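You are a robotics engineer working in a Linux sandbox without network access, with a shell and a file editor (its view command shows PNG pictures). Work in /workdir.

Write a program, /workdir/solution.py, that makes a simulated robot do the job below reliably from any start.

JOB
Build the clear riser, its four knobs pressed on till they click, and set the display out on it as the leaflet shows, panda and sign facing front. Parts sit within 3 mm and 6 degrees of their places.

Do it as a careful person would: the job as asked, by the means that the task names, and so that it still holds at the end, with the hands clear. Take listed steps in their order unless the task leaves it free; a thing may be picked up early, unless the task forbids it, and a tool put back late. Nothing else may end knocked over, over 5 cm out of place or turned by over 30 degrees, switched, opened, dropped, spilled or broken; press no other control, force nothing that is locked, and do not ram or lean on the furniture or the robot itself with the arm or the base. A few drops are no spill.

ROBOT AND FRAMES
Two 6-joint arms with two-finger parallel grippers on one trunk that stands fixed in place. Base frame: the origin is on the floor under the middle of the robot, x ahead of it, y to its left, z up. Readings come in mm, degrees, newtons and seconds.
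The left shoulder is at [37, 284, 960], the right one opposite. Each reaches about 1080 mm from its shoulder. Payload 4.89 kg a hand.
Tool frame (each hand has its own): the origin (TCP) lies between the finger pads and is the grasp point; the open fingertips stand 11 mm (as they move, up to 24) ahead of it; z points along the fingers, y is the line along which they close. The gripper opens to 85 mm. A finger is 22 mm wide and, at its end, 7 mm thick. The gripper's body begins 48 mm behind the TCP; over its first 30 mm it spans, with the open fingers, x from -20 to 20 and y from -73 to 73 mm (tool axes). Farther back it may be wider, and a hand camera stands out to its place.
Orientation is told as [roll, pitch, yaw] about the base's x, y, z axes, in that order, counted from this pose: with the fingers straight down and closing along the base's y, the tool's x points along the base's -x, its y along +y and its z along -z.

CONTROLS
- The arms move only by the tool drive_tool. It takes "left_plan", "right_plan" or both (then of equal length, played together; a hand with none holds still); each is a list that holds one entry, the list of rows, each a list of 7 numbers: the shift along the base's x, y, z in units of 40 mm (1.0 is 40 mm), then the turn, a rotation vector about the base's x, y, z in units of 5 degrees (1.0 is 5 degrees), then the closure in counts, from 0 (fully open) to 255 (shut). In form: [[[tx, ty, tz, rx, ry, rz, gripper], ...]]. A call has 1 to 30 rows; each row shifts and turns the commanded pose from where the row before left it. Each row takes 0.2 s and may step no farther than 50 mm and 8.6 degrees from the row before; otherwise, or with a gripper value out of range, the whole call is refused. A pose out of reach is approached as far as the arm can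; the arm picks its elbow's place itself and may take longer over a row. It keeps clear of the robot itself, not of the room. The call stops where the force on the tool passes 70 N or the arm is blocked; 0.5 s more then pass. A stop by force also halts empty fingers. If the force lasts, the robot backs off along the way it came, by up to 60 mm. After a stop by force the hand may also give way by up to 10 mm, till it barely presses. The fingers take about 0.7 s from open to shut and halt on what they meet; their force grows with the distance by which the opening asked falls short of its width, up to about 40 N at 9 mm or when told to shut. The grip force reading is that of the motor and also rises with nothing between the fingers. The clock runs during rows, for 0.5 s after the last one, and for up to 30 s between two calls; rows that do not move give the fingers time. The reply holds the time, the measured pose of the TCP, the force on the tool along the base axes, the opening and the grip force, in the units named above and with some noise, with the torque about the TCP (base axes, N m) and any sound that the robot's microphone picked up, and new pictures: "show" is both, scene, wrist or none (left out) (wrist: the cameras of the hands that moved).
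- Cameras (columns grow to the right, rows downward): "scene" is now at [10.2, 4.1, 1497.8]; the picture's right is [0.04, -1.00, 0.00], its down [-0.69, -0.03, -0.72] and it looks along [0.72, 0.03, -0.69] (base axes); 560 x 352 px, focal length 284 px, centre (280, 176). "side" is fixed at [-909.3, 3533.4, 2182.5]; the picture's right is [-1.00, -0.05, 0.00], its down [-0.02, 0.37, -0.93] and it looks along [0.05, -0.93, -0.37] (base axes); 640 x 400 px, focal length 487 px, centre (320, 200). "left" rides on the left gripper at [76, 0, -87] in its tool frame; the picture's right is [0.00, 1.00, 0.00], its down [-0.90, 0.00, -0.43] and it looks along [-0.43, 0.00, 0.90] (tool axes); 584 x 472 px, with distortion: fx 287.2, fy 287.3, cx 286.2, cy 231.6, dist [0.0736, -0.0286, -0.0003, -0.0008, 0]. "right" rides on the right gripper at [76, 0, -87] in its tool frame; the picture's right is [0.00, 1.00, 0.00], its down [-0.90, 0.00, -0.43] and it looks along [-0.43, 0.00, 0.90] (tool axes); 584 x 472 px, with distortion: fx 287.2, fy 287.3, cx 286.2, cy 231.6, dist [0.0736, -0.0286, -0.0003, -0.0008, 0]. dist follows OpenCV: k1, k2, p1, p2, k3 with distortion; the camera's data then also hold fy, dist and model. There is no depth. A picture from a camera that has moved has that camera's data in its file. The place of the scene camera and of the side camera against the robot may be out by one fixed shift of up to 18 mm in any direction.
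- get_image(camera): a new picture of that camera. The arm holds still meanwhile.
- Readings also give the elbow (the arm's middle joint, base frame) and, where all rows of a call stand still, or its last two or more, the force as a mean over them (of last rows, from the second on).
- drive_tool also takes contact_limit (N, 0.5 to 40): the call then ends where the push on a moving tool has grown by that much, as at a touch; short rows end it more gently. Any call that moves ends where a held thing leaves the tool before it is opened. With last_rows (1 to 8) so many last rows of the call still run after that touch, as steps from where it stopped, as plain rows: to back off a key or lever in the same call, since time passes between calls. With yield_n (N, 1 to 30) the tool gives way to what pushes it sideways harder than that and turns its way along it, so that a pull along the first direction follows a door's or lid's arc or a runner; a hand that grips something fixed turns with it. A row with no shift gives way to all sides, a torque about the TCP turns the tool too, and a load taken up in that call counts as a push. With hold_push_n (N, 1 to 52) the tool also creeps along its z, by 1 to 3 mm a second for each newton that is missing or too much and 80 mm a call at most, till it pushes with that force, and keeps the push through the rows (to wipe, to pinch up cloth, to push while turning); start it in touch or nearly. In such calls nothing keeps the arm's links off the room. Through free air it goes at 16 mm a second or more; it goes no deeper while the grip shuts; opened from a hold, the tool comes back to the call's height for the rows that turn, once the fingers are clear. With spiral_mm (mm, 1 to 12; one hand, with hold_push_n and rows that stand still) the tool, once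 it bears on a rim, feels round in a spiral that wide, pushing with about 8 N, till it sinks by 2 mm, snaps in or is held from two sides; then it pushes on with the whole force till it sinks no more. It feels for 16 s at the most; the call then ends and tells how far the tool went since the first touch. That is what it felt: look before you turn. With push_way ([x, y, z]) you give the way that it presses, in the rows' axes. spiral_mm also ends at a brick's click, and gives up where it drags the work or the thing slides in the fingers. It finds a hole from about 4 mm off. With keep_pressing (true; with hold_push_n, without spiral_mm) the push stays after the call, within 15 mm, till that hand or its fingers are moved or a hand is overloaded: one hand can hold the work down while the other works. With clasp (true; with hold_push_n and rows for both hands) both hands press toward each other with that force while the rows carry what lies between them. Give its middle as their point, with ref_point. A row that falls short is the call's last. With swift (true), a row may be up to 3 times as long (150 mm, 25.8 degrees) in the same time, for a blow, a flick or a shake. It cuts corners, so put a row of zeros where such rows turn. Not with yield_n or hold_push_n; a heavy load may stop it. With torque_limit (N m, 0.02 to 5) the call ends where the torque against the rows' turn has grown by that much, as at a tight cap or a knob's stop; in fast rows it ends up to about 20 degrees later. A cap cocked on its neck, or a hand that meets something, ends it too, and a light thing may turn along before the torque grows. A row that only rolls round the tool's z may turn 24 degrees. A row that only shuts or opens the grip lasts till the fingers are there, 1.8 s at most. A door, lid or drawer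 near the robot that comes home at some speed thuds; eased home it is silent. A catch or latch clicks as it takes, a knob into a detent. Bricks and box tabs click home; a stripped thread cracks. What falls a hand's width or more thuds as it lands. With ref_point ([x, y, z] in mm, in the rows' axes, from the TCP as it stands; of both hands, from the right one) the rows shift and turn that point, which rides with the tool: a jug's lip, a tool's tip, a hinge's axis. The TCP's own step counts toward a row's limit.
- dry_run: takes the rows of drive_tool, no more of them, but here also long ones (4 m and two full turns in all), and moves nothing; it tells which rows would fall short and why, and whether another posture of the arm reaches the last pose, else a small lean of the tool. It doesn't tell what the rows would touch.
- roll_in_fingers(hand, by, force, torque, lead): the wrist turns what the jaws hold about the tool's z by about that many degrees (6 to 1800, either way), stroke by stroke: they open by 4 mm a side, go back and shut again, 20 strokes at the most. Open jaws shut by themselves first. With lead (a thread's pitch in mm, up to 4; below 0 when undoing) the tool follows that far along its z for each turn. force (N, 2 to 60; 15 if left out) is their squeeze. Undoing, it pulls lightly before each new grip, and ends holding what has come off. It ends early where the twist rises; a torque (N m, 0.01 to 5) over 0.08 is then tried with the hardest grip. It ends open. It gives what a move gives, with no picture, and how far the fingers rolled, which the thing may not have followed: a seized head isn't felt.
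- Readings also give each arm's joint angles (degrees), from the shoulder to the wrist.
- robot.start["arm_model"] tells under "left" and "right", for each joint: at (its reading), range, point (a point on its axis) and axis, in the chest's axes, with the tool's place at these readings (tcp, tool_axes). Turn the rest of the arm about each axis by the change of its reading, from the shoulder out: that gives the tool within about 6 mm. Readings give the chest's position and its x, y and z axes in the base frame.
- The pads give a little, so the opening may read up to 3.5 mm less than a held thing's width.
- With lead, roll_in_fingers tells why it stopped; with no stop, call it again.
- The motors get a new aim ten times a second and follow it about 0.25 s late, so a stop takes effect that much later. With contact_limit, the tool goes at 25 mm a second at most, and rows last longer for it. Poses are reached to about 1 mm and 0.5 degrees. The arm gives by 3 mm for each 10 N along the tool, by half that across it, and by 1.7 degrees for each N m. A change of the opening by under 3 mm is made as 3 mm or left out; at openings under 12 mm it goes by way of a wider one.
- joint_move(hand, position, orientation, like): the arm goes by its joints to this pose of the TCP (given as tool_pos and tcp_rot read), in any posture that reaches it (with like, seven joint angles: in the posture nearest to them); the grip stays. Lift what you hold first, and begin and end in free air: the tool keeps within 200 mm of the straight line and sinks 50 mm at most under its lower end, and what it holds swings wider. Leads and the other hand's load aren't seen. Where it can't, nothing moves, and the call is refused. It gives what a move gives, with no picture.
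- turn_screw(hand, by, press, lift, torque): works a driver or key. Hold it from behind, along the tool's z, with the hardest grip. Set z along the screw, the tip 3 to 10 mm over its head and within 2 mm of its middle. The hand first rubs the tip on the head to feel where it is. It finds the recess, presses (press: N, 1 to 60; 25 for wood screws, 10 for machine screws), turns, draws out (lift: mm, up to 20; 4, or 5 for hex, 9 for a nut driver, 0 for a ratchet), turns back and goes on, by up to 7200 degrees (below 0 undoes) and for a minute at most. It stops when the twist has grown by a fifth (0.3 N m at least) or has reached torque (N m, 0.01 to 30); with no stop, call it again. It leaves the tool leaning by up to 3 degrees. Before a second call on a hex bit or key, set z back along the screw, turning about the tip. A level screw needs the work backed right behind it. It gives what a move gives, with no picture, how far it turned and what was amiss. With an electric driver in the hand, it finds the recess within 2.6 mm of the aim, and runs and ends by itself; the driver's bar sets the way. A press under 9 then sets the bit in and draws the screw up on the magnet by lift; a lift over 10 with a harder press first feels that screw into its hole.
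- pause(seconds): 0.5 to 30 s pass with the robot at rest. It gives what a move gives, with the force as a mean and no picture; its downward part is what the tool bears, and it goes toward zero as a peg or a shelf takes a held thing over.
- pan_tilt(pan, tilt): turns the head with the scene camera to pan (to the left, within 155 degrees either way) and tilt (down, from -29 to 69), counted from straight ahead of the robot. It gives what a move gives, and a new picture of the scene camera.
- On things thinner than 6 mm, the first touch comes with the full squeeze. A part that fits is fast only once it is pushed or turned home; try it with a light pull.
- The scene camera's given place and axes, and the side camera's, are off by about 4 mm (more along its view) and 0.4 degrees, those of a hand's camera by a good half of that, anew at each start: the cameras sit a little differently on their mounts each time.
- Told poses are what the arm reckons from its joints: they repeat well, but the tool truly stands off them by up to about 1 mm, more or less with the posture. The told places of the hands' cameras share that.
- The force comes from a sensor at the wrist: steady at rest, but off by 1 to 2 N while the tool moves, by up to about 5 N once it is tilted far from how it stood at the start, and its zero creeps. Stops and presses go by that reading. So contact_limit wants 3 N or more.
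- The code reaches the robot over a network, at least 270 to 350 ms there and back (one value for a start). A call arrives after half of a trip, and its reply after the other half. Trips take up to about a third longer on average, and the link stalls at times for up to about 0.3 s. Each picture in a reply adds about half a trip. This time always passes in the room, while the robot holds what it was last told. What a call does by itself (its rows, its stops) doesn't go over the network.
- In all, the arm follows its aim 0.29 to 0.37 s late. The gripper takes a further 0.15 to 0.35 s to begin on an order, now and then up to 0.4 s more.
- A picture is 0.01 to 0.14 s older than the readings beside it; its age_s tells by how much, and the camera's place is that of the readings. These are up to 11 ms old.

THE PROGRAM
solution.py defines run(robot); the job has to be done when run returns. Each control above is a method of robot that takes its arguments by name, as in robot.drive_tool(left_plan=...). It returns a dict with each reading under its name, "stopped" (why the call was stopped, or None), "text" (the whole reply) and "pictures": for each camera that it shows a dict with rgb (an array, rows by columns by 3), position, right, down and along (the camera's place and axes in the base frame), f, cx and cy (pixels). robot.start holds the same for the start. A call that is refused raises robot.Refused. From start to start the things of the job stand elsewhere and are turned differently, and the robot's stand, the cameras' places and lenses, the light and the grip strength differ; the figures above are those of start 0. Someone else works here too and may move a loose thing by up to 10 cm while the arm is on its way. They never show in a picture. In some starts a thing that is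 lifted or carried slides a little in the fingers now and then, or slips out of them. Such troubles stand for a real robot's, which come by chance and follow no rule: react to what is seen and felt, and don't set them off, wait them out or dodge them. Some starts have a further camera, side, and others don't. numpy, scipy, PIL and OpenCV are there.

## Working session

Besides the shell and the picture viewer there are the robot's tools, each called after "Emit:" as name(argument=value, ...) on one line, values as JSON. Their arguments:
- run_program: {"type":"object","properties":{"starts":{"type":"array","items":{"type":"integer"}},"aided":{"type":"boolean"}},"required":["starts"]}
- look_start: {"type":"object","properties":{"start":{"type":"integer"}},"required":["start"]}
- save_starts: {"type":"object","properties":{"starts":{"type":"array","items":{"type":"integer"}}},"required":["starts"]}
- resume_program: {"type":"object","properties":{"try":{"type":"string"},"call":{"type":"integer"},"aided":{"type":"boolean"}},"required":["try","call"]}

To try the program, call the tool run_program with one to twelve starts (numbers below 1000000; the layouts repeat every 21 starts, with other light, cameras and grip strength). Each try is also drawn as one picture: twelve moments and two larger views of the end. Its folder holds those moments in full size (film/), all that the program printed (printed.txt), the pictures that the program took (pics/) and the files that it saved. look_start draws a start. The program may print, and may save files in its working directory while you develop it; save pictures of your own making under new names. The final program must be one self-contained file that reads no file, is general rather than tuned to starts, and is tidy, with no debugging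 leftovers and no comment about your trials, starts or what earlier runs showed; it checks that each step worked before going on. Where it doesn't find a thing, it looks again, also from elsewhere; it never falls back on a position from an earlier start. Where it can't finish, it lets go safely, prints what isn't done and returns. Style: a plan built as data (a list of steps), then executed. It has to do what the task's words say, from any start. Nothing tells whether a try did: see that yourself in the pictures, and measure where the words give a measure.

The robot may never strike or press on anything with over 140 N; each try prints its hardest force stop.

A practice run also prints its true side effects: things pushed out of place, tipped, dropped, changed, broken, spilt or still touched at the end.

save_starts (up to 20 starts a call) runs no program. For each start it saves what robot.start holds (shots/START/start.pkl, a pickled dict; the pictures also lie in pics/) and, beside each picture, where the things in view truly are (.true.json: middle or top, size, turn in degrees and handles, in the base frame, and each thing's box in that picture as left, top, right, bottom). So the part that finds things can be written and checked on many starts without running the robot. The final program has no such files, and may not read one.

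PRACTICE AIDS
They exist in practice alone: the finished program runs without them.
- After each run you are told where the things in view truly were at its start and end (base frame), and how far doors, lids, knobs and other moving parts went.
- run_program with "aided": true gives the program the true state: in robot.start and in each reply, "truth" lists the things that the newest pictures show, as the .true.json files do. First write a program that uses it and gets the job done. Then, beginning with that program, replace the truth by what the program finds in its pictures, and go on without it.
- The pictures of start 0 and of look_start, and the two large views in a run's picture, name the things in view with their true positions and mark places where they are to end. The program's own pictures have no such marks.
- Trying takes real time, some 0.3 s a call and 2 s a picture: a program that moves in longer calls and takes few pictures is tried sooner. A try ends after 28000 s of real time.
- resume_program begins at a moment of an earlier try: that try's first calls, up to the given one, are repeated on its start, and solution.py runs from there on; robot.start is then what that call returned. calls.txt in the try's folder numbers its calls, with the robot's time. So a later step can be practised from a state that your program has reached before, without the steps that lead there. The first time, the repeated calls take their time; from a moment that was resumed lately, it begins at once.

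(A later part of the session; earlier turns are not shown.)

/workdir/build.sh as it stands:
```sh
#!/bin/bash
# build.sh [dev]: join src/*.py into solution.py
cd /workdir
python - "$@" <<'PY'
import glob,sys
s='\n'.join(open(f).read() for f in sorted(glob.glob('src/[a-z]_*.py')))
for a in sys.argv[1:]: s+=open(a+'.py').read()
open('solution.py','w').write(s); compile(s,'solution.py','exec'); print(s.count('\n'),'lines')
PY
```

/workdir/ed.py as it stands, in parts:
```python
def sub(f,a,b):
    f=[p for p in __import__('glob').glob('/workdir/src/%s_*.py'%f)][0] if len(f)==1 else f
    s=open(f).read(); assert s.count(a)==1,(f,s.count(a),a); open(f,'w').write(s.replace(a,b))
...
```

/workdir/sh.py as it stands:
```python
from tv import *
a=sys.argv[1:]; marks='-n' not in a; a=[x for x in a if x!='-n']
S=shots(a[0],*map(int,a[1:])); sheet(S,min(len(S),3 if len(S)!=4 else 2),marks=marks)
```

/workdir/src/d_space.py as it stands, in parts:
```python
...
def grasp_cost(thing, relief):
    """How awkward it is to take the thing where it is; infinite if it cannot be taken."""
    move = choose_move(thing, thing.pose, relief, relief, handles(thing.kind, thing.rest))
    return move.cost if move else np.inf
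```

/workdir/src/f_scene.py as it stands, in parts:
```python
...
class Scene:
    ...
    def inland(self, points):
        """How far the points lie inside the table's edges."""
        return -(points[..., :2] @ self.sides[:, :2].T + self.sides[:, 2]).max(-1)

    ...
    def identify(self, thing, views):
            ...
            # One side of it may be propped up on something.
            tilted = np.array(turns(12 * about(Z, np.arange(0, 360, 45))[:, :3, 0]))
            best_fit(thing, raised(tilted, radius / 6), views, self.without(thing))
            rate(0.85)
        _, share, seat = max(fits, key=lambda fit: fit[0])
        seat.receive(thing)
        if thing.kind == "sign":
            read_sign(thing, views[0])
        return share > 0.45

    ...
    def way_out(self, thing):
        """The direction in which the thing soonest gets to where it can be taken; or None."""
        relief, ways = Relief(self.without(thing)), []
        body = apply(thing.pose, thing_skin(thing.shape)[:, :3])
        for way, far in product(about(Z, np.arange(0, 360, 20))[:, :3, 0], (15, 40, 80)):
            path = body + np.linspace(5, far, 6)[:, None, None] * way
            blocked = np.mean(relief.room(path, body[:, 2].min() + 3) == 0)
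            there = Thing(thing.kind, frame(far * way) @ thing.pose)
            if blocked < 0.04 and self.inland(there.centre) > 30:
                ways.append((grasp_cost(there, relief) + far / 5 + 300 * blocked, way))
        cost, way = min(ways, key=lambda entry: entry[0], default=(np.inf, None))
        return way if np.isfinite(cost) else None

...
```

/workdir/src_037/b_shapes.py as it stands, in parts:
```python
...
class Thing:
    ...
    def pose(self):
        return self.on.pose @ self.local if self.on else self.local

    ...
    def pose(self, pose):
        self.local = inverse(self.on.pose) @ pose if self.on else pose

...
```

```bash
cd /workdir && cat runs/040_start86/log.txt | cut -c1-180 | grep -v '^ *[0-9.]* *#' | grep -v ' look p' | grep -v 'refine' | tail -n +19 | head -70; grep 'look p' runs/040_start86/log.txt | awk '{print $1,$3}' | head -40 | tr '\n' ';'
```

```text
1739.1   identify panda False lying 270 [ 837.2 -249.5  767.1] -79.8 err [ 0.4 -0.4  0.6] yaw 6.2 tilt 101.0/101 5.4s
1739.1   discover panda True lying 315 like 0.70 [ 838.2 -248.4  766.7] -93.3 err [1.8 0.1 1.5] yaw -7.3 tilt 99.0/101 0.5s
1768.8   identify panda False lying 270 [ 837.3 -249.3  767.1] -79.7 err [ 0.6 -0.2  0.6] yaw 6.3 tilt 101.0/101 5.5s
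1768.8   discover panda True lying 315 like 0.70 [ 838.2 -248.4  766.7] -93.3 err [1.8 0.1 1.5] yaw -7.3 tilt 99.0/101 0.5s
1798.6   identify panda False lying 270 [ 837.5 -249.4  767.1] -79.5 err [ 0.7 -0.2  0.6] yaw 6.5 tilt 101.0/101 5.4s
1822.3   discover panda True lying 45 like 0.68 [ 834.2 -247.3  770.2] 106.5 err [-2.2 -4.4  3.1] yaw -167.5 tilt 101.9/101 0.6s
1846.4   identify panda False lying 270 [ 836.8 -248.6  767.1] -81.0 err [ 0.2 -0.3  0.6] yaw 5.0 tilt 101.0/101 5.8s
1846.4   discover panda True lying 315 like 0.68 [ 833.3 -247.5  766.7] -95.3 err [-2.9 -0.5  1.5] yaw -9.3 tilt 99.0/101 0.5s
1876.6   identify panda False lying 270 [ 837.3 -248.9  767.1] -80.3 err [ 0.6 -0.1  0.6] yaw 5.7 tilt 101.0/101 5.2s
1876.6   discover panda True lying 315 like 0.69 [ 833.3 -247.6  766.7] -95.2 err [-3.  -0.5  1.5] yaw -9.2 tilt 99.0/101 0.5s
1906.2   identify panda False lying 270 [ 837.2 -249.5  767.1] -79.5 err [ 0.4 -0.2  0.6] yaw 6.5 tilt 101.0/101 5.2s
1929.7   discover panda True lying 0 like 0.43 [ 826.3 -268.   766.9] 164.8 err [-21.1   2.8   3.1] yaw -109.2 tilt 96.9/101 0.6s
1953.8   identify panda True lying 270 [ 837.2 -249.7  767.1] -79.5 err [ 0.5 -0.4  0.6] yaw 6.5 tilt 101.0/101 5.4s
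2021.0   identify panda False lying 270 [ 839.4 -251.7  767.1] -79.6 err [ 0.6 -0.5  0.6] yaw 6.4 tilt 101.0/101 5.2s
2043.2   discover panda True lying 45 like 0.49 [ 838.6 -251.2  770.2] 117.1 err [-0.4  0.9  3.1] yaw -156.9 tilt 101.9/101 0.9s
2065.4   identify panda False lying 270 [ 839.3 -253.6  767.1] -77.4 err [ 0.3 -0.9  0.6] yaw 8.6 tilt 101.0/101 4.9s
2065.4   discover panda True lying 45 like 0.50 [ 838.6 -251.1  770.2] 117.3 err [-0.5  1.1  3.1] yaw -156.7 tilt 101.9/101 0.7s
2095.0   identify panda False lying 270 [ 839.2 -253.   767.1] -77.4 err [ 0.2 -0.4  0.6] yaw 8.6 tilt 101.0/101 4.5s
2095.0   discover panda True lying 45 like 0.50 [ 838.6 -251.1  770.2] 117.3 err [-0.5  1.1  3.1] yaw -156.7 tilt 101.9/101 0.7s
2124.2   identify panda False lying 270 [ 839.  -252.   767.1] -79.4 err [ 0.2 -0.6  0.6] yaw 6.6 tilt 101.0/101 5.4s
2157.1   discover panda True lying 45 like 0.65 [ 838.9 -250.   770.2] 115.3 err [0.  0.9 3.1] yaw -158.7 tilt 101.9/101 1.8s
2178.7   identify panda False lying 270 [ 839.2 -252.5  767.1] -78.6 err [ 0.3 -0.5  0.6] yaw 7.4 tilt 101.0/101 4.6s
2178.7   discover panda True lying 45 like 0.65 [ 838.9 -250.   770.2] 115.3 err [0.  0.9 3.1] yaw -158.7 tilt 101.9/101 1.3s
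2208.4   identify panda False lying 135 [ 840.2 -253.1  770.2] 81.7 err [ 1.4 -2.5  3.1] yaw 167.7 tilt 101.9/101 5.2s
2208.4   discover panda True lying 45 like 0.65 [ 838.9 -250.   770.2] 115.3 err [0.  0.9 3.1] yaw -158.7 tilt 101.9/101 1.4s
2238.9   identify panda False lying 270 [ 839.3 -253.5  767.1] -77.6 err [ 0.3 -0.9  0.6] yaw 8.4 tilt 101.0/101 5.3s
2262.5   discover panda False lying 270 like 0.00 [ 839.3 -253.5  767.1] -77.6 err [ 0.3 -0.9  0.6] yaw 8.4 tilt 101.0/101 0.5s
2280.5   discover panda False lying 270 like 0.00 [ 839.3 -253.5  767.1] -77.6 err [ 0.3 -0.9  0.6] yaw 8.4 tilt 101.0/101 0.5s
2298.7   discover panda True lying 45 like 0.62 [ 837.8 -251.4  770.2] 116.4 err [-1.2  0.1  3.1] yaw -157.6 tilt 101.9/101 0.6s
2322.8   identify panda False lying 270 [ 839.  -252.6  767.1] -78.5 err [ 0.1 -0.6  0.6] yaw 7.5 tilt 101.0/101 5.6s
2322.8   discover panda True lying 45 like 0.62 [ 837.8 -251.4  770.2] 116.4 err [-1.2  0.1  3.1] yaw -157.6 tilt 101.9/101 0.5s
2352.8   identify panda False lying 270 [ 839.1 -252.   767.1] -79.2 err [ 0.3 -0.5  0.6] yaw 6.8 tilt 101.0/101 5.2s
2352.8   discover panda True lying 45 like 0.62 [ 837.8 -251.4  770.2] 116.4 err [-1.2  0.1  3.1] yaw -157.6 tilt 101.9/101 0.5s
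2382.3   identify panda False lying 90 [ 839.3 -251.   767.8] 98.9 err [ 0.6 -0.   1.3] yaw -175.1 tilt 101.0/101 5.0s
2405.7   discover panda True lying 180 like 0.44 [ 884.5 -241.6  766.9] -90.6 err [-26.8 -15.6   3.1] yaw -4.6 tilt 96.9/101 0.6s
2429.7   identify panda False lying 270 [ 839.1 -251.6  767.1] -80.4 err [ 0.4 -0.9  0.6] yaw 5.6 tilt 101.0/101 5.8s
2429.7   discover panda True lying 180 like 0.44 [ 884.5 -241.5  766.9] -90.6 err [-26.8 -15.5   3.1] yaw -4.6 tilt 96.9/101 0.5s
2459.8   identify panda False lying 90 [ 839.1 -251.4  767.8] 99.0 err [ 0.3 -0.4  1.3] yaw -175.0 tilt 101.0/101 5.9s
2459.8   discover panda True lying 180 like 0.44 [ 884.5 -241.5  766.9] -90.6 err [-26.8 -15.5   3.1] yaw -4.6 tilt 96.9/101 0.5s
2490.0   identify panda True lying 270 [ 839.2 -251.4  767.1] -79.8 err [ 0.4 -0.3  0.6] yaw 6.2 tilt 101.0/101 5.8s
2557.0   identify panda False lying 270 [ 841.4 -254.   767.1] -79.3 err [ 0.6 -0.6  0.6] yaw 5.7 tilt 101.0/101 5.4s
2579.6   discover panda True lying 45 like 0.50 [ 840.7 -255.   770.2] 121.0 err [-0.9  1.7  3.1] yaw -154.0 tilt 101.9/101 1.1s
2602.0   identify panda False lying 270 [ 841.3 -254.4  767.1] -78.9 err [ 0.5 -0.7  0.6] yaw 6.1 tilt 101.0/101 5.4s
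2602.0   discover panda True lying 45 like 0.56 [ 840.6 -254.4  770.2] 118.2 err [-0.5  0.3  3.1] yaw -156.8 tilt 101.9/101 0.8s
2632.0   identify panda False lying 270 [ 840.8 -255.9  767.1] -76.2 err [-0.4 -0.4  0.6] yaw 8.8 tilt 101.0/101 6.0s
2632.0   discover panda True lying 45 like 0.56 [ 840.6 -254.4  770.2] 118.2 err [-0.5  0.3  3.1] yaw -156.8 tilt 101.9/101 0.9s
2662.7   identify panda False lying 270 [ 841.4 -254.6  767.1] -78.8 err [ 0.6 -0.9  0.6] yaw 6.2 tilt 101.0/101 5.3s
2695.7   discover panda True lying 45 like 0.66 [ 841.1 -252.4  770.2] 115.6 err [0.2 0.7 3.1] yaw -159.4 tilt 101.9/101 1.7s
2717.2   identify panda False lying 270 [ 841.3 -254.6  767.1] -78.5 err [ 0.4 -0.7  0.6] yaw 6.5 tilt 101.0/101 5.1s
2717.2   discover panda True lying 45 like 0.66 [ 841.1 -252.4  770.2] 115.6 err [0.2 0.7 3.1] yaw -159.4 tilt 101.9/101 1.4s
2747.6   identify panda False lying 270 [ 841.4 -254.4  767.1] -78.9 err [ 0.5 -0.7  0.6] yaw 6.1 tilt 101.0/101 5.4s
2747.6   discover panda True lying 45 like 0.66 [ 841.1 -252.4  770.2] 115.6 err [0.2 0.7 3.1] yaw -159.4 tilt 101.9/101 1.4s
2778.2   identify panda False lying 270 [ 841.2 -255.2  767.1] -77.8 err [ 0.2 -0.8  0.6] yaw 7.2 tilt 101.0/101 5.1s
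2801.7   discover panda True lying 315 like 0.58 [ 843.4 -252.9  766.7] -98.7 err [ 3.3 -4.1  1.5] yaw -13.7 tilt 99.0/101 0.6s
2825.7   identify panda False lying 270 [ 841.6 -254.4  767.1] -79.1 err [ 0.7 -0.8  0.6] yaw 5.9 tilt 101.0/101 5.1s
2825.7   discover panda False lying 270 like 0.00 [ 841.6 -254.4  767.1] -79.1 err [ 0.7 -0.8  0.6] yaw 5.9 tilt 101.0/101 0.5s
2849.9   discover panda False lying 270 like 0.00 [ 841.6 -254.4  767.1] -79.1 err [ 0.7 -0.8  0.6] yaw 5.9 tilt 101.0/101 0.5s
2867.9   discover panda True lying 0 like 0.59 [ 842.9 -253.9  766.9] 126.3 err [ 2.8 -2.3  3.1] yaw -148.7 tilt 96.9/101 0.6s
2892.0   identify panda True lying 90 [ 841.3 -254.   767.7] 95.9 err [ 0.2 -0.3  0. ] yaw -179.1 tilt 102.6/101 5.3s
2927.8 PRINT Stopped there is no way to get at the panda
2927.8 END cpu 393 calls 479 pics 200
2927.8 PRINT GRADE knob unseen; knob unseen; knob unseen; knob unseen; BAD panda far y5 t101; BAD truffle far y0 t0; BAD truffle far y0 t0; BAD truffle far y0 t0
1358.5 p001_lookouts_r;1362.3 p002_lookouts_r;1366.1 p003_lookouts_r;1376.9 p004_examine_r;1381.5 p005_examine_r;1386.2 p006_examine_r;1390.8 p007_examine_r;1445.1 p008_examine_r;1449.8 p009_examine_r;1454.4 p010_examine_r;1459.0 p011_examine_r;1473.0 p012_lookouts_r;1476.9 p013_lookouts_r;1480.7 p014_lookouts_r;1488.9 p015_examine_r;1493.5 p016_examine_r;1498.2 p017_examine_r;1502.8 p018_examine_r;1518.0 p019_examine_r;1522.6 p020_examine_r;1527.2 p021_examine_r;1531.8 p022_examine_r;1546.6 p023_examine_r;1551.2 p024_examine_r;1555.8 p025_examine_r;1560.5 p026_examine_r;1572.9 p027_overview_l;1576.1 p028_overview_l;1579.5 p029_overview_l;1585.9 p030_overview_r;1589.4 p031_overview_r;1592.6 p032_overview_r;1600.0 p033_examine_r;1604.6 p034_examine_r;1609.2 p035_examine_r;1613.8 p036_examine_r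;1629.7 p037_examine_r;1634.3 p038_examine_r;1638.9 p039_examine_r;1643.5 p040_examine_r;
```

```bash
cd /workdir && awk '$1>1389 && $1<1446' runs/040_start86/log.txt | cut -c1-200 | grep -v refine; python sh.py 040_start86 4 5 6 7 8 9 && echo ok
```

```text
1390.8   #15 r 16 d [ 70.7 -12.3 -31.9] g 0  -> [902.5, -291.2, 863.5] F [-0.6, -0.6, 0.2] w 85.2 0.1 
1390.8   look p007_examine_r 
1390.8   identify panda True lying 315 [ 837.1 -250.6  766.7] -91.1 err [ 1.5 -0.7  0.5] yaw -0.1 tilt 99.0/99 5.7s
1429.6   #17 r 30 d [-26.   45.4  22. ] g 255  -> [877.5, -246.7, 885.1] F [-0.4, -0.7, 0.3] w 0.0 34.1 
1430.9   #18 r 2 d [-0.9  1.6 -0.2] g 255  -> [876.8, -244.5, 885.8] F [-0.3, -1.2, 0.5] w 0.0 33.8 
1432.2   #19 r 2 d [-1.2  0.3  0. ] g 255  -> [875.6, -244.6, 885.2] F [0.3, -0.8, 1.5] w 0.0 33.6 
1437.8   #20 r 25 d [ -0.    0.4 -84.7] g 255 {'contact_limit': 4} -> [876.0, -244.8, 807.1] F [-0.7, -0.8, 1.2] w 0.0 34.2 stopped in row 24: TOUCH
1440.7   #21 r 10 d [  3.1 -17.7   0. ] g 255 {'hold_push_n': 5} -> [878.7, -261.9, 807.1] F [-1.4, -0.3, 6.0] w 0.0 33.7 
1442.0   #22 r 2 d [ 0.  0. 30.] g 255  -> [879.2, -263.1, 834.5] F [-0.3, -0.1, 0.3] w 0.0 33.6 
1445.1   #23 r 10 d [-11.1  61.3  91.9] g 0  -> [868.1, -201.4, 926.7] F [0.1, 0.8, 1.0] w 85.2 0.1 
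1445.1   look p008_examine_r 
ok
```

View /workdir/v/a.png

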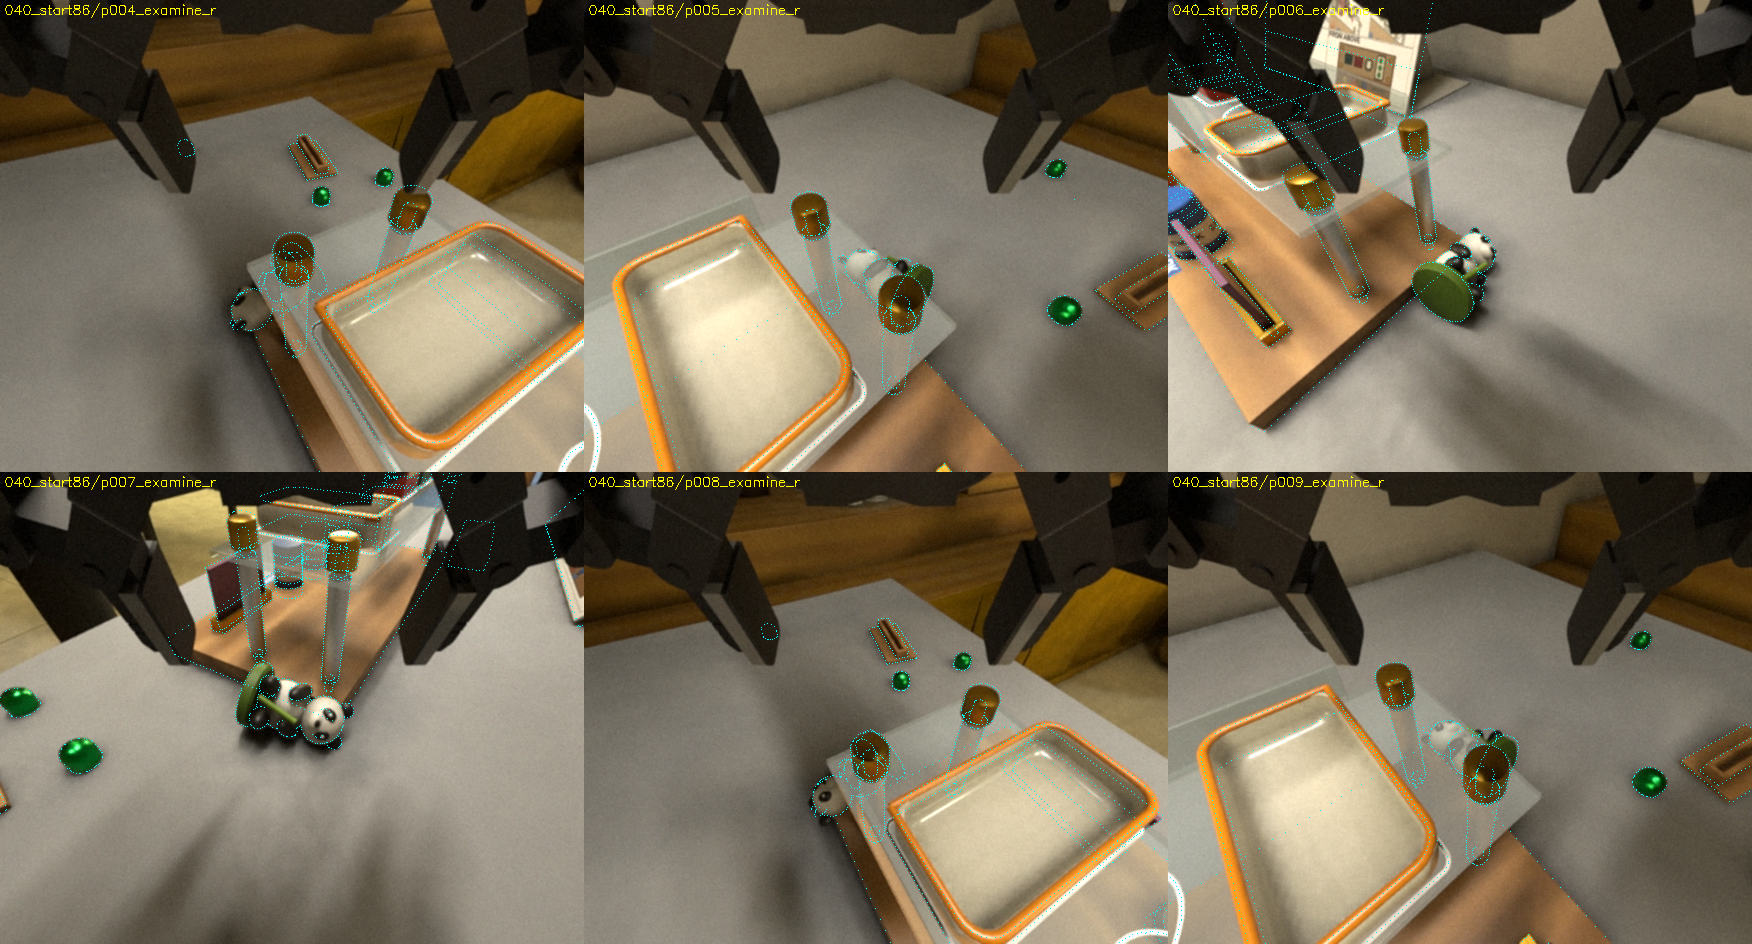

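```bash
cd /workdir && cat t65.py; cat ed.py; cat src/b_shapes.py | sed -n 230,355p
```

```text
from tv import *
import re
ims=[]
for run,kind in (('023_start27','knob'),('024_start59','post'),('029_start86','panda'),('037_start6','post')):
    L=open(f'runs/{run}/log.txt').read().split('no way to get at the '+kind)[0]
    last=re.findall(r'identify %s True.*?\[(.*?)\]'%kind,L)[-1]; before=L[:L.rindex(last)]
    n=int(re.findall(r'look p(\d+)',L)[-1]); m=int(re.findall(r'look p(\d+)',before)[-1])
    S=shots(run,*range(m-3,m+1)); sc=S[-1].scene; t=min(sc.all(kind),key=lambda t:length(place_of(t.pose)-np.array(last.split(),float))); sc.identify(t,[s.view for s in S])
    t0=time.time(); r=Relief(sc.without(t)); mv=choose_move(t,t.pose,r,r,[top_of(t.kind,t.rest)]); w=sc.way_out(t); w=0*X if w is None else w
    print(run,'pics',m,n,t.rest,t.centre,'top',top_of(t.kind,t.rest).depths,mv and (round(mv.cost,1),mv.side,place_of(t.pose@mv.grasp)),w.round(2).tolist(),'%.1fs'%(time.time()-t0))
    R=Relief(sc.things).heights[0]*Relief.UNIT; im=cv2.cvtColor((np.sqrt(R/130).clip(0,1)*255).astype(np.uint8),8); c=r.cells(t.centre)
    cv2.arrowedLine(im,(int(c[1]),int(c[0])),(int(c[1]+30*w[1]),int(c[0]+30*w[0])),(0,0,255),1)
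    ims.append(cv2.resize(np.pad(im,((100,100),(0,0),(0,0)))[c[0]:c[0]+200,c[1]-100:c[1]+100][::-1,::-1],(320,320),interpolation=0))
mont(ims,5,'v/a.png')
def sub(f,a,b):
    f=[p for p in __import__('glob').glob('/workdir/src/%s_*.py'%f)][0] if len(f)==1 else f
    s=open(f).read(); assert s.count(a)==1,(f,s.count(a),a); open(f,'w').write(s.replace(a,b))
def between(f,a,z,b):
    """replace from a up to (not including) z"""
    f=[p for p in __import__('glob').glob('/workdir/src/%s_*.py'%f)][0] if len(f)==1 else f
    s=open(f).read(); assert s.count(a)==1,(f,s.count(a),a); i=s.index(a); j=s.index(z,i+1) if z else len(s); open(f,'w').write(s[:i]+b+s[j:])
    "truffle": Shape([lathe("foil", [(10.6, 0), (10.8, 7), (10.6, 11), (9.3, 14.5), (6.3, 17.3),
                                     (2.5, 19.5)]), drum("foil", 10.6, -0.1, 0.1, role="print")],
                     15, ("upright", "lying 0", "on its head")),
    **{f"{colour} tin": tin_shape(colour) for colour in SOCKETS},
    **{f"{colour} tub": tub_shape(colour) for colour in ("green", "red")},
}
PORTABLE = set(SHAPES) - {"plinth", "deck", "leaflet", "rack", "holder"}
SIGN_IN_HOLDER = frame((0, 0, 6))
SHAPES["sign in holder"] = Shape(
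    [SHAPES["sign"].parts[0].moved(SIGN_IN_HOLDER), *SHAPES["holder"].parts], repeat=180)


class Thing:
    """Something on the table. It moves along with the thing that it is `on`, and its `rim` tells
    how deep it sits in a hole of that thing, or over a peg."""

    def __init__(self, kind, pose, on=None, rim=0, lost=False):
        self.kind, self.on, self.rim, self.lost = kind, on, rim, lost
        self.pose, self.misses = pose, 0
        self.measured = False       # whether its yaw is known better than one picture tells it
        self.seats = []             # where it was last bound for, and where it was taken from

    @property
    def pose(self):
        return self.on.pose @ self.local if self.on else self.local

    @pose.setter
    def pose(self, pose):
        self.local = inverse(self.on.pose) @ pose if self.on else pose

    @property
    def seat(self):
        return Seat(self.on, self.local, self.rim)

    def lose(self):
        self.lost, self.seats = True, [self.seat]

    def attach(self, base):
        pose, self.on = self.pose, base
        self.pose = pose

    @property
    def shape(self):
        return SHAPES[self.kind]

    @property
    def centre(self):
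        return apply(self.pose, [self.shape.middle])[0]

    @property
    def rest(self):
        up = self.pose[2]
        return max(RESTS, key=lambda rest: tipped(rest)[2] @ up)

    @property
    def lies(self):
        return 0 < RESTS[self.rest][0] < 180

    @property
    def shows_yaw(self):
        return self.shape.repeat > 15 or self.lies

    @property
    def loose(self):
        return self.kind in PORTABLE and self.on is None

    @property
    def stack(self):
        """The bodies that can shift on their own, from the table up to the one it belongs to."""
        return (self.on.stack if self.on else []) + ([] if self.rim else [self])

    def rides_on(self, other):
        return self is other or (self.on is not None and self.on.rides_on(other))


@dataclass
class Seat:
    """A place for a thing, in the frame of the thing under it or, without one, on the table."""
    base: Thing
    place: np.ndarray
    rim: float = 0

    @property
    def pose(self):
        return self.base.pose @ self.place if self.base else self.place

    def holds(self, thing):
        """Whether the thing sits here, well within what the job allows."""
        miss, repeat = inverse(self.pose) @ thing.pose, thing.shape.repeat
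        turn = abs((yaw_of(miss) + repeat / 2) % repeat - repeat / 2) * thing.shows_yaw
        near = length(place_of(miss)) < (3 if thing.kind == "deck" or thing.misses > 1 else 2)
        return thing.on is self.base and near and max(turn, tilt_of(miss)) < 4

    def receive(self, thing):
        thing.on, thing.local, thing.rim, thing.measured = self.base, self.place, self.rim, False


# --------------------------------------------------------------------------------- the gripper

OPEN = 85.3


def fingertip(opening):
    """How far the fingertips stand ahead of the TCP; they swing forward as they close."""
    return np.sqrt(57.5 ** 2 - (opening / 2 - 5.5) ** 2) - 33


def finger_parts(opening):
    """Pad, back and knuckle of both fingers in the tool frame, from rows of
    (half width, inner y, outer y, z)."""
    y, tip = opening / 2, fingertip(opening)
    pad = [(11, y, y + 7.3, tip), (11, y, y + 7.3, tip - 37.5)]
    back = [(8, y + 7, y + 11, tip - 6), (8, y + 7, y + 12.7, tip - 8),
            (11, y + 7, y + 14, tip - 37.5)]
    knuckle = [(13.5, y + 3, y + 14, tip - 37.5), (19.5, y + 2, y + 31, tip - 49),
               (19.5, 8, 62 + y / 4, -75)]
    return [Part("", np.array([(sx * half, sy * edge, z) for half, *edges, z in rows
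                               for edge in edges for sx in (-1, 1)]))
            for rows in (pad, back, knuckle) for sy in (-1, 1)]


PALM = slab("", 22, 30, -80, -49)
WRIST = [drum("", 42, -150, -80), slab("", 30, 26, -125, -72, (72, 0)),
         slab("", 12, 26, -120, -68, (-48, 0))]
FOREARM = drum("", 62, -300, -150)
```

```bash
cd /workdir && python - <<'E'
from ed import *
sub('f','''            if blocked < 0.04 and self.inland(there.centre) > 30:
                ways.append((grasp_cost(there, relief) + far / 5 + 300 * blocked, way))''','''            rolls = thing.lies * abs(np.cross(way, thing.pose[:3, 2])[2])
            if blocked < 0.04 and self.inland(there.centre) > 30:
                ways.append((grasp_cost(there, relief) + far / 5 + 300 * blocked + 30 * rolls, way))''')
sub('f','return share > 0.45','return share > (0.4 if thing.lies else 0.45)')
E
./build.sh dev; python t65.py
```

```text
2208 lines
023_start27 pics 167 167 lying 0 [972.6 155.9 750. ] top (np.float64(19.981022744105374),) (np.float64(6.9), 1, array([971.9, 157.5, 786.2])) [0.94, -0.34, 0.0] 1.9s
024_start59 pics 57 57 lying 0 [1021.1  279.7  747.2] top (np.float64(14.99975439396546),) (np.float64(1.4), 1, array([1000.8,  277.1,  774.6])) [-0.77, 0.64, 0.0] 1.4s
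029_start86 pics 131 131 lying 315 [ 875.5 -243.7  760.5] top (np.float64(43.393124069676986),) (np.float64(1.0), -1, array([ 875.6, -244.3,  808.5])) [1.0, 0.0, 0.0] 6.0s
037_start6 pics 40 50 lying 0 [900.9 199.3 747.2] top (np.float64(14.99975439396546),) (np.float64(4.2), 1, array([906.5, 200.9, 783.1])) [0.0, 0.0, 0.0] 1.0s
```

```bash
cd /workdir && python rs.py 029_start86 131 x11
```

```text
2208 lines
resume at call 519 set the panda on its mark
```

Emit:
resume_program(try="029_start86", call=519, aided=true)

```text
start 86: the program ran to its end; ended at 1770 s after 108 calls; force stops 0; side effects: none; picture: runs/041_start86/film.png
truly, at the start (base frame, mm): riser plinth middle [886.0, -51.0, 756.0], turned -95.0 degrees; riser post middle [924.0, 331.0, 801.0], turned -86.0 degrees; riser post middle [927.0, 283.0, 801.0], turned -86.0 degrees; riser post middle [930.0, 235.0, 801.0], turned -86.0 degrees; riser post middle [933.0, 187.0, 801.0], turned -86.0 degrees; clear riser deck middle [684.0, -63.0, 755.0], turned -95.0 degrees; small cocoa tub middle [868.0, -457.0, 784.0], turned 138.0 degrees; small cocoa tub middle [1133.0, -289.0, 784.0], turned 85.0 degrees; panda ornament middle [822.0, -323.0, 780.0], turned 153.0 degrees; oblong sweet dish middle [1026.0, -314.0, 750.0], turned 87.0 degrees; foil truffle middle [662.0, -339.0, 750.0], turned 154.0 degrees; foil truffle middle [755.0, -348.0, 750.0], turned -39.0 degrees; roast sample tin middle [681.0, 217.0, 771.0], turned -125.0 degrees; roast sample tin middle [940.0, 420.0, 771.0], turned 119.0 degrees; roast sample tin middle [774.0, 209.0, 771.0], turned 160.0 degrees; cocoa sign middle [716.0, -433.0, 776.0], turned -103.0 degrees
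truly, at the end (base frame, mm): riser plinth middle [806.0, -32.0, 756.0], turned -90.0 degrees; riser post middle [803.0, -195.0, 803.0], turned 123.0 degrees; riser post middle [804.0, 131.0, 803.0], turned -106.0 degrees; riser post middle [878.0, -195.0, 803.0], turned -136.0 degrees; riser post middle [880.0, 130.0, 803.0], turned -80.0 degrees; clear riser deck middle [841.0, -32.0, 860.0], turned -90.0 degrees; small cocoa tub middle [840.0, 80.0, 894.0], turned 90.0 degrees; small cocoa tub middle [840.0, 11.0, 894.0], turned 90.0 degrees; panda ornament middle [838.0, -60.0, 890.0], turned -90.0 degrees; oblong sweet dish middle [837.0, -136.0, 860.0], turned 90.0 degrees; foil truffle middle [662.0, -339.0, 750.0], turned 154.0 degrees; foil truffle middle [755.0, -348.0, 750.0], turned -39.0 degrees; roast sample tin middle [747.0, 93.0, 777.0], turned -141.0 degrees; roast sample tin middle [747.0, 22.0, 777.0], turned 90.0 degrees; roast sample tin middle [747.0, -48.0, 777.0], turned 114.0 degrees; cocoa sign middle [745.0, -141.0, 790.0], turned -90.0 degrees
0 setbacks; ['done']
```

```bash
cd /workdir && cp -r src src_041 && cat src/a_geometry.py && sed -n 1,230p src/b_shapes.py
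```

```text
"""Build the clear riser and set the cocoa display out on it as the leaflet shows.

The hand cameras find every part and are calibrated on the deck's printed outlines. The plinth
is drawn to where both arms reach it. Each step of PLAN then looks at its part, chooses a grasp
that is free at both ends, carries the part low, seats it by touch and looks at the result.
Lengths are in mm, angles in degrees, forces in newtons; poses are 4x4 matrices in the base frame.
"""
from contextlib import suppress
from dataclasses import dataclass, field
from functools import cache, cached_property
from itertools import compress, islice, product

import cv2
import numpy as np
from scipy.ndimage import map_coordinates
from scipy.optimize import least_squares
from scipy.spatial import ConvexHull
from scipy.spatial.transform import Rotation

TABLE = 740.0
X, Y, Z = np.eye(3)
inverse = np.linalg.inv


class Setback(Exception):
    """An attempt went wrong in a way that another look and another try may mend."""


# ------------------------------------------------------------------------------------ geometry

def length(vectors):
    return np.linalg.norm(vectors, axis=-1)


def frame(position=(0, 0, 0), rotation=np.eye(3)):
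    """Poses from positions and rotation matrices; leading axes broadcast."""
    position, rotation = np.asarray(position, float), np.asarray(rotation, float)
    poses = np.zeros(np.broadcast_shapes(position.shape[:-1], rotation.shape[:-2]) + (4, 4))
    poses[..., :3, :3], poses[..., :3, 3], poses[..., 3, 3] = rotation, position, 1
    return poses


def turned(vectors):
    """Poses that only turn, by these rotation vectors."""
    vectors = np.asarray(vectors, float)
    matrices = Rotation.from_rotvec(vectors.reshape(-1, 3), degrees=True).as_matrix()
    return frame(rotation=matrices.reshape(vectors.shape[:-1] + (3, 3)))


def about(axis, angles):
    return turned(np.multiply.outer(angles, axis))


def level(x, y, z, yaw=0):
    return frame(np.stack(np.broadcast_arrays(x, y, z), -1)) @ about(Z, yaw)


def raised(poses, height):
    return frame(np.multiply.outer(height, Z)) @ poses


def nudged(pose, change, pivot=(0, 0, 0)):
    """The pose shifted by change[:3] and turned by change[3:] about a pivot, in its own axes."""
    return pose @ frame(np.add(pivot, change[:3])) @ turned(change[3:]) @ frame(np.negative(pivot))


def apply(poses, points):
    return np.asarray(points) @ poses[..., :3, :3].swapaxes(-1, -2) + poses[..., None, :3, 3]


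def place_of(poses):
    return poses[..., :3, 3]


def yaw_of(poses):
    return np.degrees(np.arctan2(poses[..., 1, 0], poses[..., 0, 0]))


def tilt_of(poses):
    return np.degrees(np.arccos(np.clip(poses[..., 2, 2], -1, 1)))


def angle_between(first, second):
    trace = (first[..., :3, :3] * second[..., :3, :3]).sum((-1, -2))
    return np.degrees(np.arccos(np.clip((trace - 1) / 2, -1, 1)))


def close(first, second, limit):
    """Whether two poses differ by less than so many mm and as many degrees."""
    return max(length(place_of(first) - place_of(second)), angle_between(first, second)) < limit


def wrap(angles):
    return (angles + 180) % 360 - 180


def grid(*axes):
    """All combinations of the values, one array for each axis."""
    return [a.ravel() for a in np.meshgrid(*axes, indexing="ij")]


def outline(half_x, half_y, corner):
    """The corners of a rounded rectangle."""
    arc = np.radians(np.linspace(0, 90, 7 if corner > 6 else 3))
    quarter = np.c_[half_x - corner * (1 - np.cos(arc)), half_y - corner * (1 - np.sin(arc))]
    return np.vstack([quarter, quarter[::-1] * (-1, 1), -quarter, quarter[::-1] * (1, -1)])


def spread_over(spans, spacing):
    """Where evenly spaced points fall on a chain of spans: on which span, and at what share."""
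    walked = np.r_[0, np.cumsum(spans)]
    stops = np.arange(0, walked[-1], spacing)
    span = np.searchsorted(walked, stops, "right") - 1
    return span, ((stops - walked[span]) / spans[span])[:, None]


def trace(corners, spacing):
    """Evenly spaced points around a polygon."""
    sides = np.roll(corners, -1, 0) - corners
    side, share = spread_over(length(sides), spacing)
    return corners[side] + share * sides[side]

# -------------------------------------------------------------------------------------- shapes
# A thing's origin is the middle of its underside and its front is its own -y side.

@dataclass(eq=False)
class Part:
    """A convex piece of a thing. Its role is "solid", "support" (things may stand on it),
    "print" (a flat patch), "line" (a printed outline) or "clear" (solid, but not to be seen)."""
    colour: str
    points: np.ndarray
    role: str = "solid"

    @cached_property
    def hull(self):
        return ConvexHull(self.points)

    @cached_property
    def planes(self):
        return np.unique(self.hull.equations.round(4), axis=0)

    def silhouette(self, eye):
        """The two ends of each edge that parts the facets facing the eye from the others."""
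        hull = self.hull
        facing = hull.equations[:, :3] @ eye + hull.equations[:, 3] > 0
        facet, corner = np.nonzero(facing[:, None] & ~facing[hull.neighbors])
        return [self.points[hull.simplices[facet, (corner + i) % 3]] for i in (1, 2)]

    def moved(self, pose):
        return Part(self.colour, apply(pose, self.points), self.role)

    def contains(self, points):
        return (points @ self.planes[:, :3].T + self.planes[:, 3]).max(-1) < -0.05

    def crossed(self, starts, ways, first, last):
        """Whether the lines start + t * way pass through the part, for t from first to last."""
        outside = starts @ self.planes[:, :3].T + self.planes[:, 3] + 0.6
        rate = ways @ self.planes[:, :3].T + 1e-9
        crossing = -outside / rate
        enters = np.where(rate < 0, crossing, first).max(-1).clip(min=first)
        return enters < np.where(rate > 0, crossing, last).min(-1).clip(max=last)

    def surface(self, count):
        """Points spread over the surface, and their normals."""
        if self.role == "line":
            ring = self.points[:len(self.points) // 2]
            points = trace(ring, length(ring - np.roll(ring, 1, 0)).sum() / count)
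            return points, np.tile(Z, (len(points), 1))
        corners = self.points[self.hull.simplices]
        area = np.cumsum(length(np.cross(*(corners[:, 1:] - corners[:, :1]).swapaxes(0, 1))))
        facet = np.searchsorted(area, (np.arange(count) + 0.5) / count * area[-1])
        weights = np.random.default_rng(0).dirichlet((1, 1, 1), count)
        return np.einsum("nk,nkd->nd", weights, corners[facet]), self.hull.equations[facet, :3]


def slab(colour, half_x, half_y, bottom, top, at=(0, 0), corner=0.2, role="solid"):
    ring = outline(half_x, half_y, corner) + at
    return Part(colour, np.vstack([np.c_[ring, np.full(len(ring), z)] for z in (top, bottom)]), role)


def soft_box(colour, half_x, half_y, bottom, top, radius):
    """A box with all of its edges rounded."""
    insets = [(radius * (1 - np.cos(a)), radius * (1 - np.sin(a))) for a in np.radians([0, 45, 80])]
    return Part(colour, np.vstack([
        slab(colour, half_x - side, half_y - side, bottom + end, top - end, corner=radius - side).points
        for side, end in insets]))


def lathe(colour, profile, at=(0, 0), role="solid"):
    angles = np.radians(np.arange(0, 360, 15))
    rings = [np.c_[r * np.cos(angles), r * np.sin(angles), np.full(24, z)] for r, z in profile]
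    return Part(colour, np.vstack(rings) + (*at, 0), role)


def drum(colour, radius, bottom, top, at=(0, 0), role="solid"):
    return lathe(colour, [(radius, top), (radius, bottom)], at, role)


def egg(colour, centre, radii, turn=(0, 0, 0)):
    ball = lathe(colour, [(np.cos(a), np.sin(a)) for a in np.radians(np.arange(-80, 90, 20))])
    rotation = Rotation.from_euler("xyz", turn, degrees=True).as_matrix()
    return Part(colour, ball.points * radii).moved(frame(centre, rotation))


# The ways of resting, by how far the thing has tipped over and has rolled about its own axis.
RESTS = {"upright": (0, 0), "on its head": (150, 0), "upside down": (180, 0),
         **{f"lying {roll}": (90, roll) for roll in range(0, 360, 45)}}
LYING = list(RESTS)[3:]
PROPPED = 73                # the tilt of a post that lies with one end on the plinth or the rack


@cache
def tipped(rest):
    return about(Y, RESTS[rest][0]) @ about(Z, RESTS[rest][1])


@dataclass(eq=False)
class Shape:
    """What a kind of thing looks like, and the ways in which it comes to rest on level ground,
    the one in which it is set down first. It looks the same again after a turn by `repeat`."""
    parts: list
    repeat: int = 360
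    rests: tuple = ("upright",)

    @cached_property
    def points(self):
        return np.vstack([part.points for part in self.parts])

    @cached_property
    def middle(self):
        return (self.points.min(0) + self.points.max(0)) / 2

    @cached_property
    def radius(self):
        return length(self.points - self.middle).max()

    @cache
    def resting(self, rest):
        """Its pose over the origin when it rests this way: rocked till its weight lies lowest."""
        if rest == "upright":
            return frame()
        pose = about(Y, PROPPED)
        if rest != "propped":
            poses = turned(np.transpose(grid(*[np.arange(-12, 13)] * 2, 0))) @ tipped(rest)
            below = poses[:, 2, :3] @ (self.samples[0].mean(0) - self.points).T
            pose = poses[(below.max(1) + 0.03 * angle_between(poses, tipped(rest))).argmin()]
        pose = pose @ frame(-self.middle)
        return raised(pose, -apply(pose, self.points)[:, 2].min())

    @cached_property
    def solids(self):
        return [part for part in self.parts if part.role in ("solid", "support")]

    @cached_property
    def samples(self):
        """Points on the visible surface, with their normals and the bits of their colours."""
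        coloured = [part for part in self.parts if part.colour]
        total = sum(part.hull.area ** 0.5 for part in coloured)
        found = []
        for part in coloured:
            points, normals = part.surface(int(260 * part.hull.area ** 0.5 / total))
            bare = np.ones(len(points), bool)
            for other in self.parts:
                if other.role not in ("clear", "line"):
                    bare &= ~other.contains(points)
            found.append((points[bare], normals[bare], np.full(bare.sum(), bits_of(part))))
        return [np.concatenate(column) for column in zip(*found)]


POST_HOLES = [(-163, 73.5), (163, 73.5), (-163, -2.5), (163, -2.5)]
SOCKETS = {"yellow": (-125, -60), "orange": (-55, -60), "blue": (15, -60)}
SLOT = (110, -60)
MARKS = {"green tub": (-112, -3.1), "red tub": (-43, -3.1), "panda": (28.1, -3.1),
         "dish": (103.2, -3.1)}
RACK_HOLES = [(x, 0) for x in (-72, -24, 24, 72)]
PLINTH_TOP, RACK_TOP, DECK_TOP, DISH_FLOOR, SHOULDER = 20, 18, 5, 4, 98


def plinth_shape():
    flat = dict(bottom=PLINTH_TOP - 0.1, top=PLINTH_TOP + 0.1, role="print")
    parts = [slab("wood", 189.8, 94.7, 0, PLINTH_TOP, role="support"),
             slab("brass", 44.8, 8, PLINTH_TOP, PLINTH_TOP + 12, SLOT)]
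    parts += [drum("", 3.9, at=at, **flat) for at in POST_HOLES]
    for colour, (x, y) in SOCKETS.items():
        parts += [drum(colour, 19.6, at=(x, y), **flat),
                  slab(colour, 22, 6.8, at=(x, y - 28.1), **flat)]
    return Shape(parts)


def deck_shape():
    line = dict(bottom=DECK_TOP - 0.5, top=DECK_TOP - 0.4, role="line")
    return Shape([slab("line", 30.3, 24.3, at=MARKS["green tub"], corner=4, **line),
                  slab("line", 30.3, 24.3, at=MARKS["red tub"], corner=4, **line),
                  drum("line", 27.4, at=MARKS["panda"], **line),
                  slab("line", 29.3, 51.3, at=MARKS["dish"], corner=4, **line),
                  slab("", 180, 57.5, 0, DECK_TOP, role="clear"),
                  slab("", 148, 2, DECK_TOP, 30, (0, 55.5), role="clear")])


def tin_shape(colour):
    return Shape([drum(colour, 17.6, 0, 49.5), drum(colour, 18.3, 49.5, 61.5),
                  drum("label", 17.8, 19, 40, role="print")], 15, ("upright", "lying 0"))


def tub_shape(colour):
    return Shape([soft_box(colour, 27.4, 21.3, 0, 84, 3.4), soft_box(colour, 29, 23, 76.6, 88, 3.9),
                  slab("label", 20.1, 21.5, 15.6, 60.8, role="print")],
                 180, ("upright", "lying 0", "lying 90"))


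def dish_shape():
    walls = [slab("", 1.5, 48, 0, 20, (x, 0), role="clear") for x in (-26.3, 26.3)]
    walls += [slab("", 25, 1.5, 0, 20, (0, y), role="clear") for y in (-49.3, 49.3)]
    return Shape([slab("rim", 26.5, 49.4, 19.7, 19.8, corner=11, role="line"), *walls,
                  slab("paper glare", 20, 43, 0, DISH_FLOOR - 1, corner=8, role="floor")],
                 180, ("upright", "upside down", "lying 0"))


def panda_shape():
    parts = [drum("lawn", 26.3, 0, 5.5), egg("paper glare", (0, 2.9, 26.4), (20.3, 18, 21.7)),
             egg("paper glare", (0, -0.2, 58.9), (18.7, 16.4, 16.4))]
    for side in (-1, 1):
        parts += [egg("black", (side * 13.1, 0.6, 73.2), (5.6, 2.7, 5.8)),
                  egg("black", (side * 6.3, -13, 59.5), (4.5, 3, 5)),
                  egg("black", (side * 15.1, -6.2, 36.8), (5.8, 12.6, 6), (21.5, 0, -19.5 * side)),
                  egg("black", (side * 12.4, -14.7, 15.5), (8.2, 10.6, 6.9))]
    return Shape(parts, rests=("upright", *LYING))


def leaflet_shape():
    parts = [slab("paper label", 211, 1.5, 1, 70, role="print"), slab("", 212, 1, 0, 304)]
    return Shape([part.moved(about(X, -29.5)) for part in parts])


SHAPES = {
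    "plinth": plinth_shape(),
    "deck": deck_shape(),
    "leaflet": leaflet_shape(),
    "rack": Shape([slab("wood", 95, 25, 0, RACK_TOP, role="support")], repeat=180),
    "holder": Shape([slab("wood", 45, 22, 0, 6), slab("wood", 45, 8, 6, 18)], repeat=180),
    "post": Shape([drum("gleam", 3.6, 0, 13), drum("gleam", 7.5, 13, SHOULDER),
                   drum("gleam", 7.5, SHOULDER - 0.1, SHOULDER + 0.1, role="print"),
                   lathe("gleam", [(3.8, SHOULDER), (3.8, 112), (2.6, 113.3)])], 15,
                  ("lying 0", "propped")),
    "sign": Shape([slab("purple", 40, 2, 0, 60)], rests=("lying 270", "lying 90", "upright", "lying 0")),
    "knob": Shape([lathe("brass", [(10, 0), (9.9, 13.5), (9, 16.3), (5.5, 18)]),
                   drum("black", 4, -0.1, 0.1, role="print")],
                  15, ("upright", "lying 0", "upside down")),
    "dish": dish_shape(),
    "panda": panda_shape(),
    "truffle": Shape([lathe("foil", [(10.6, 0), (10.8, 7), (10.6, 11), (9.3, 14.5), (6.3, 17.3),
```

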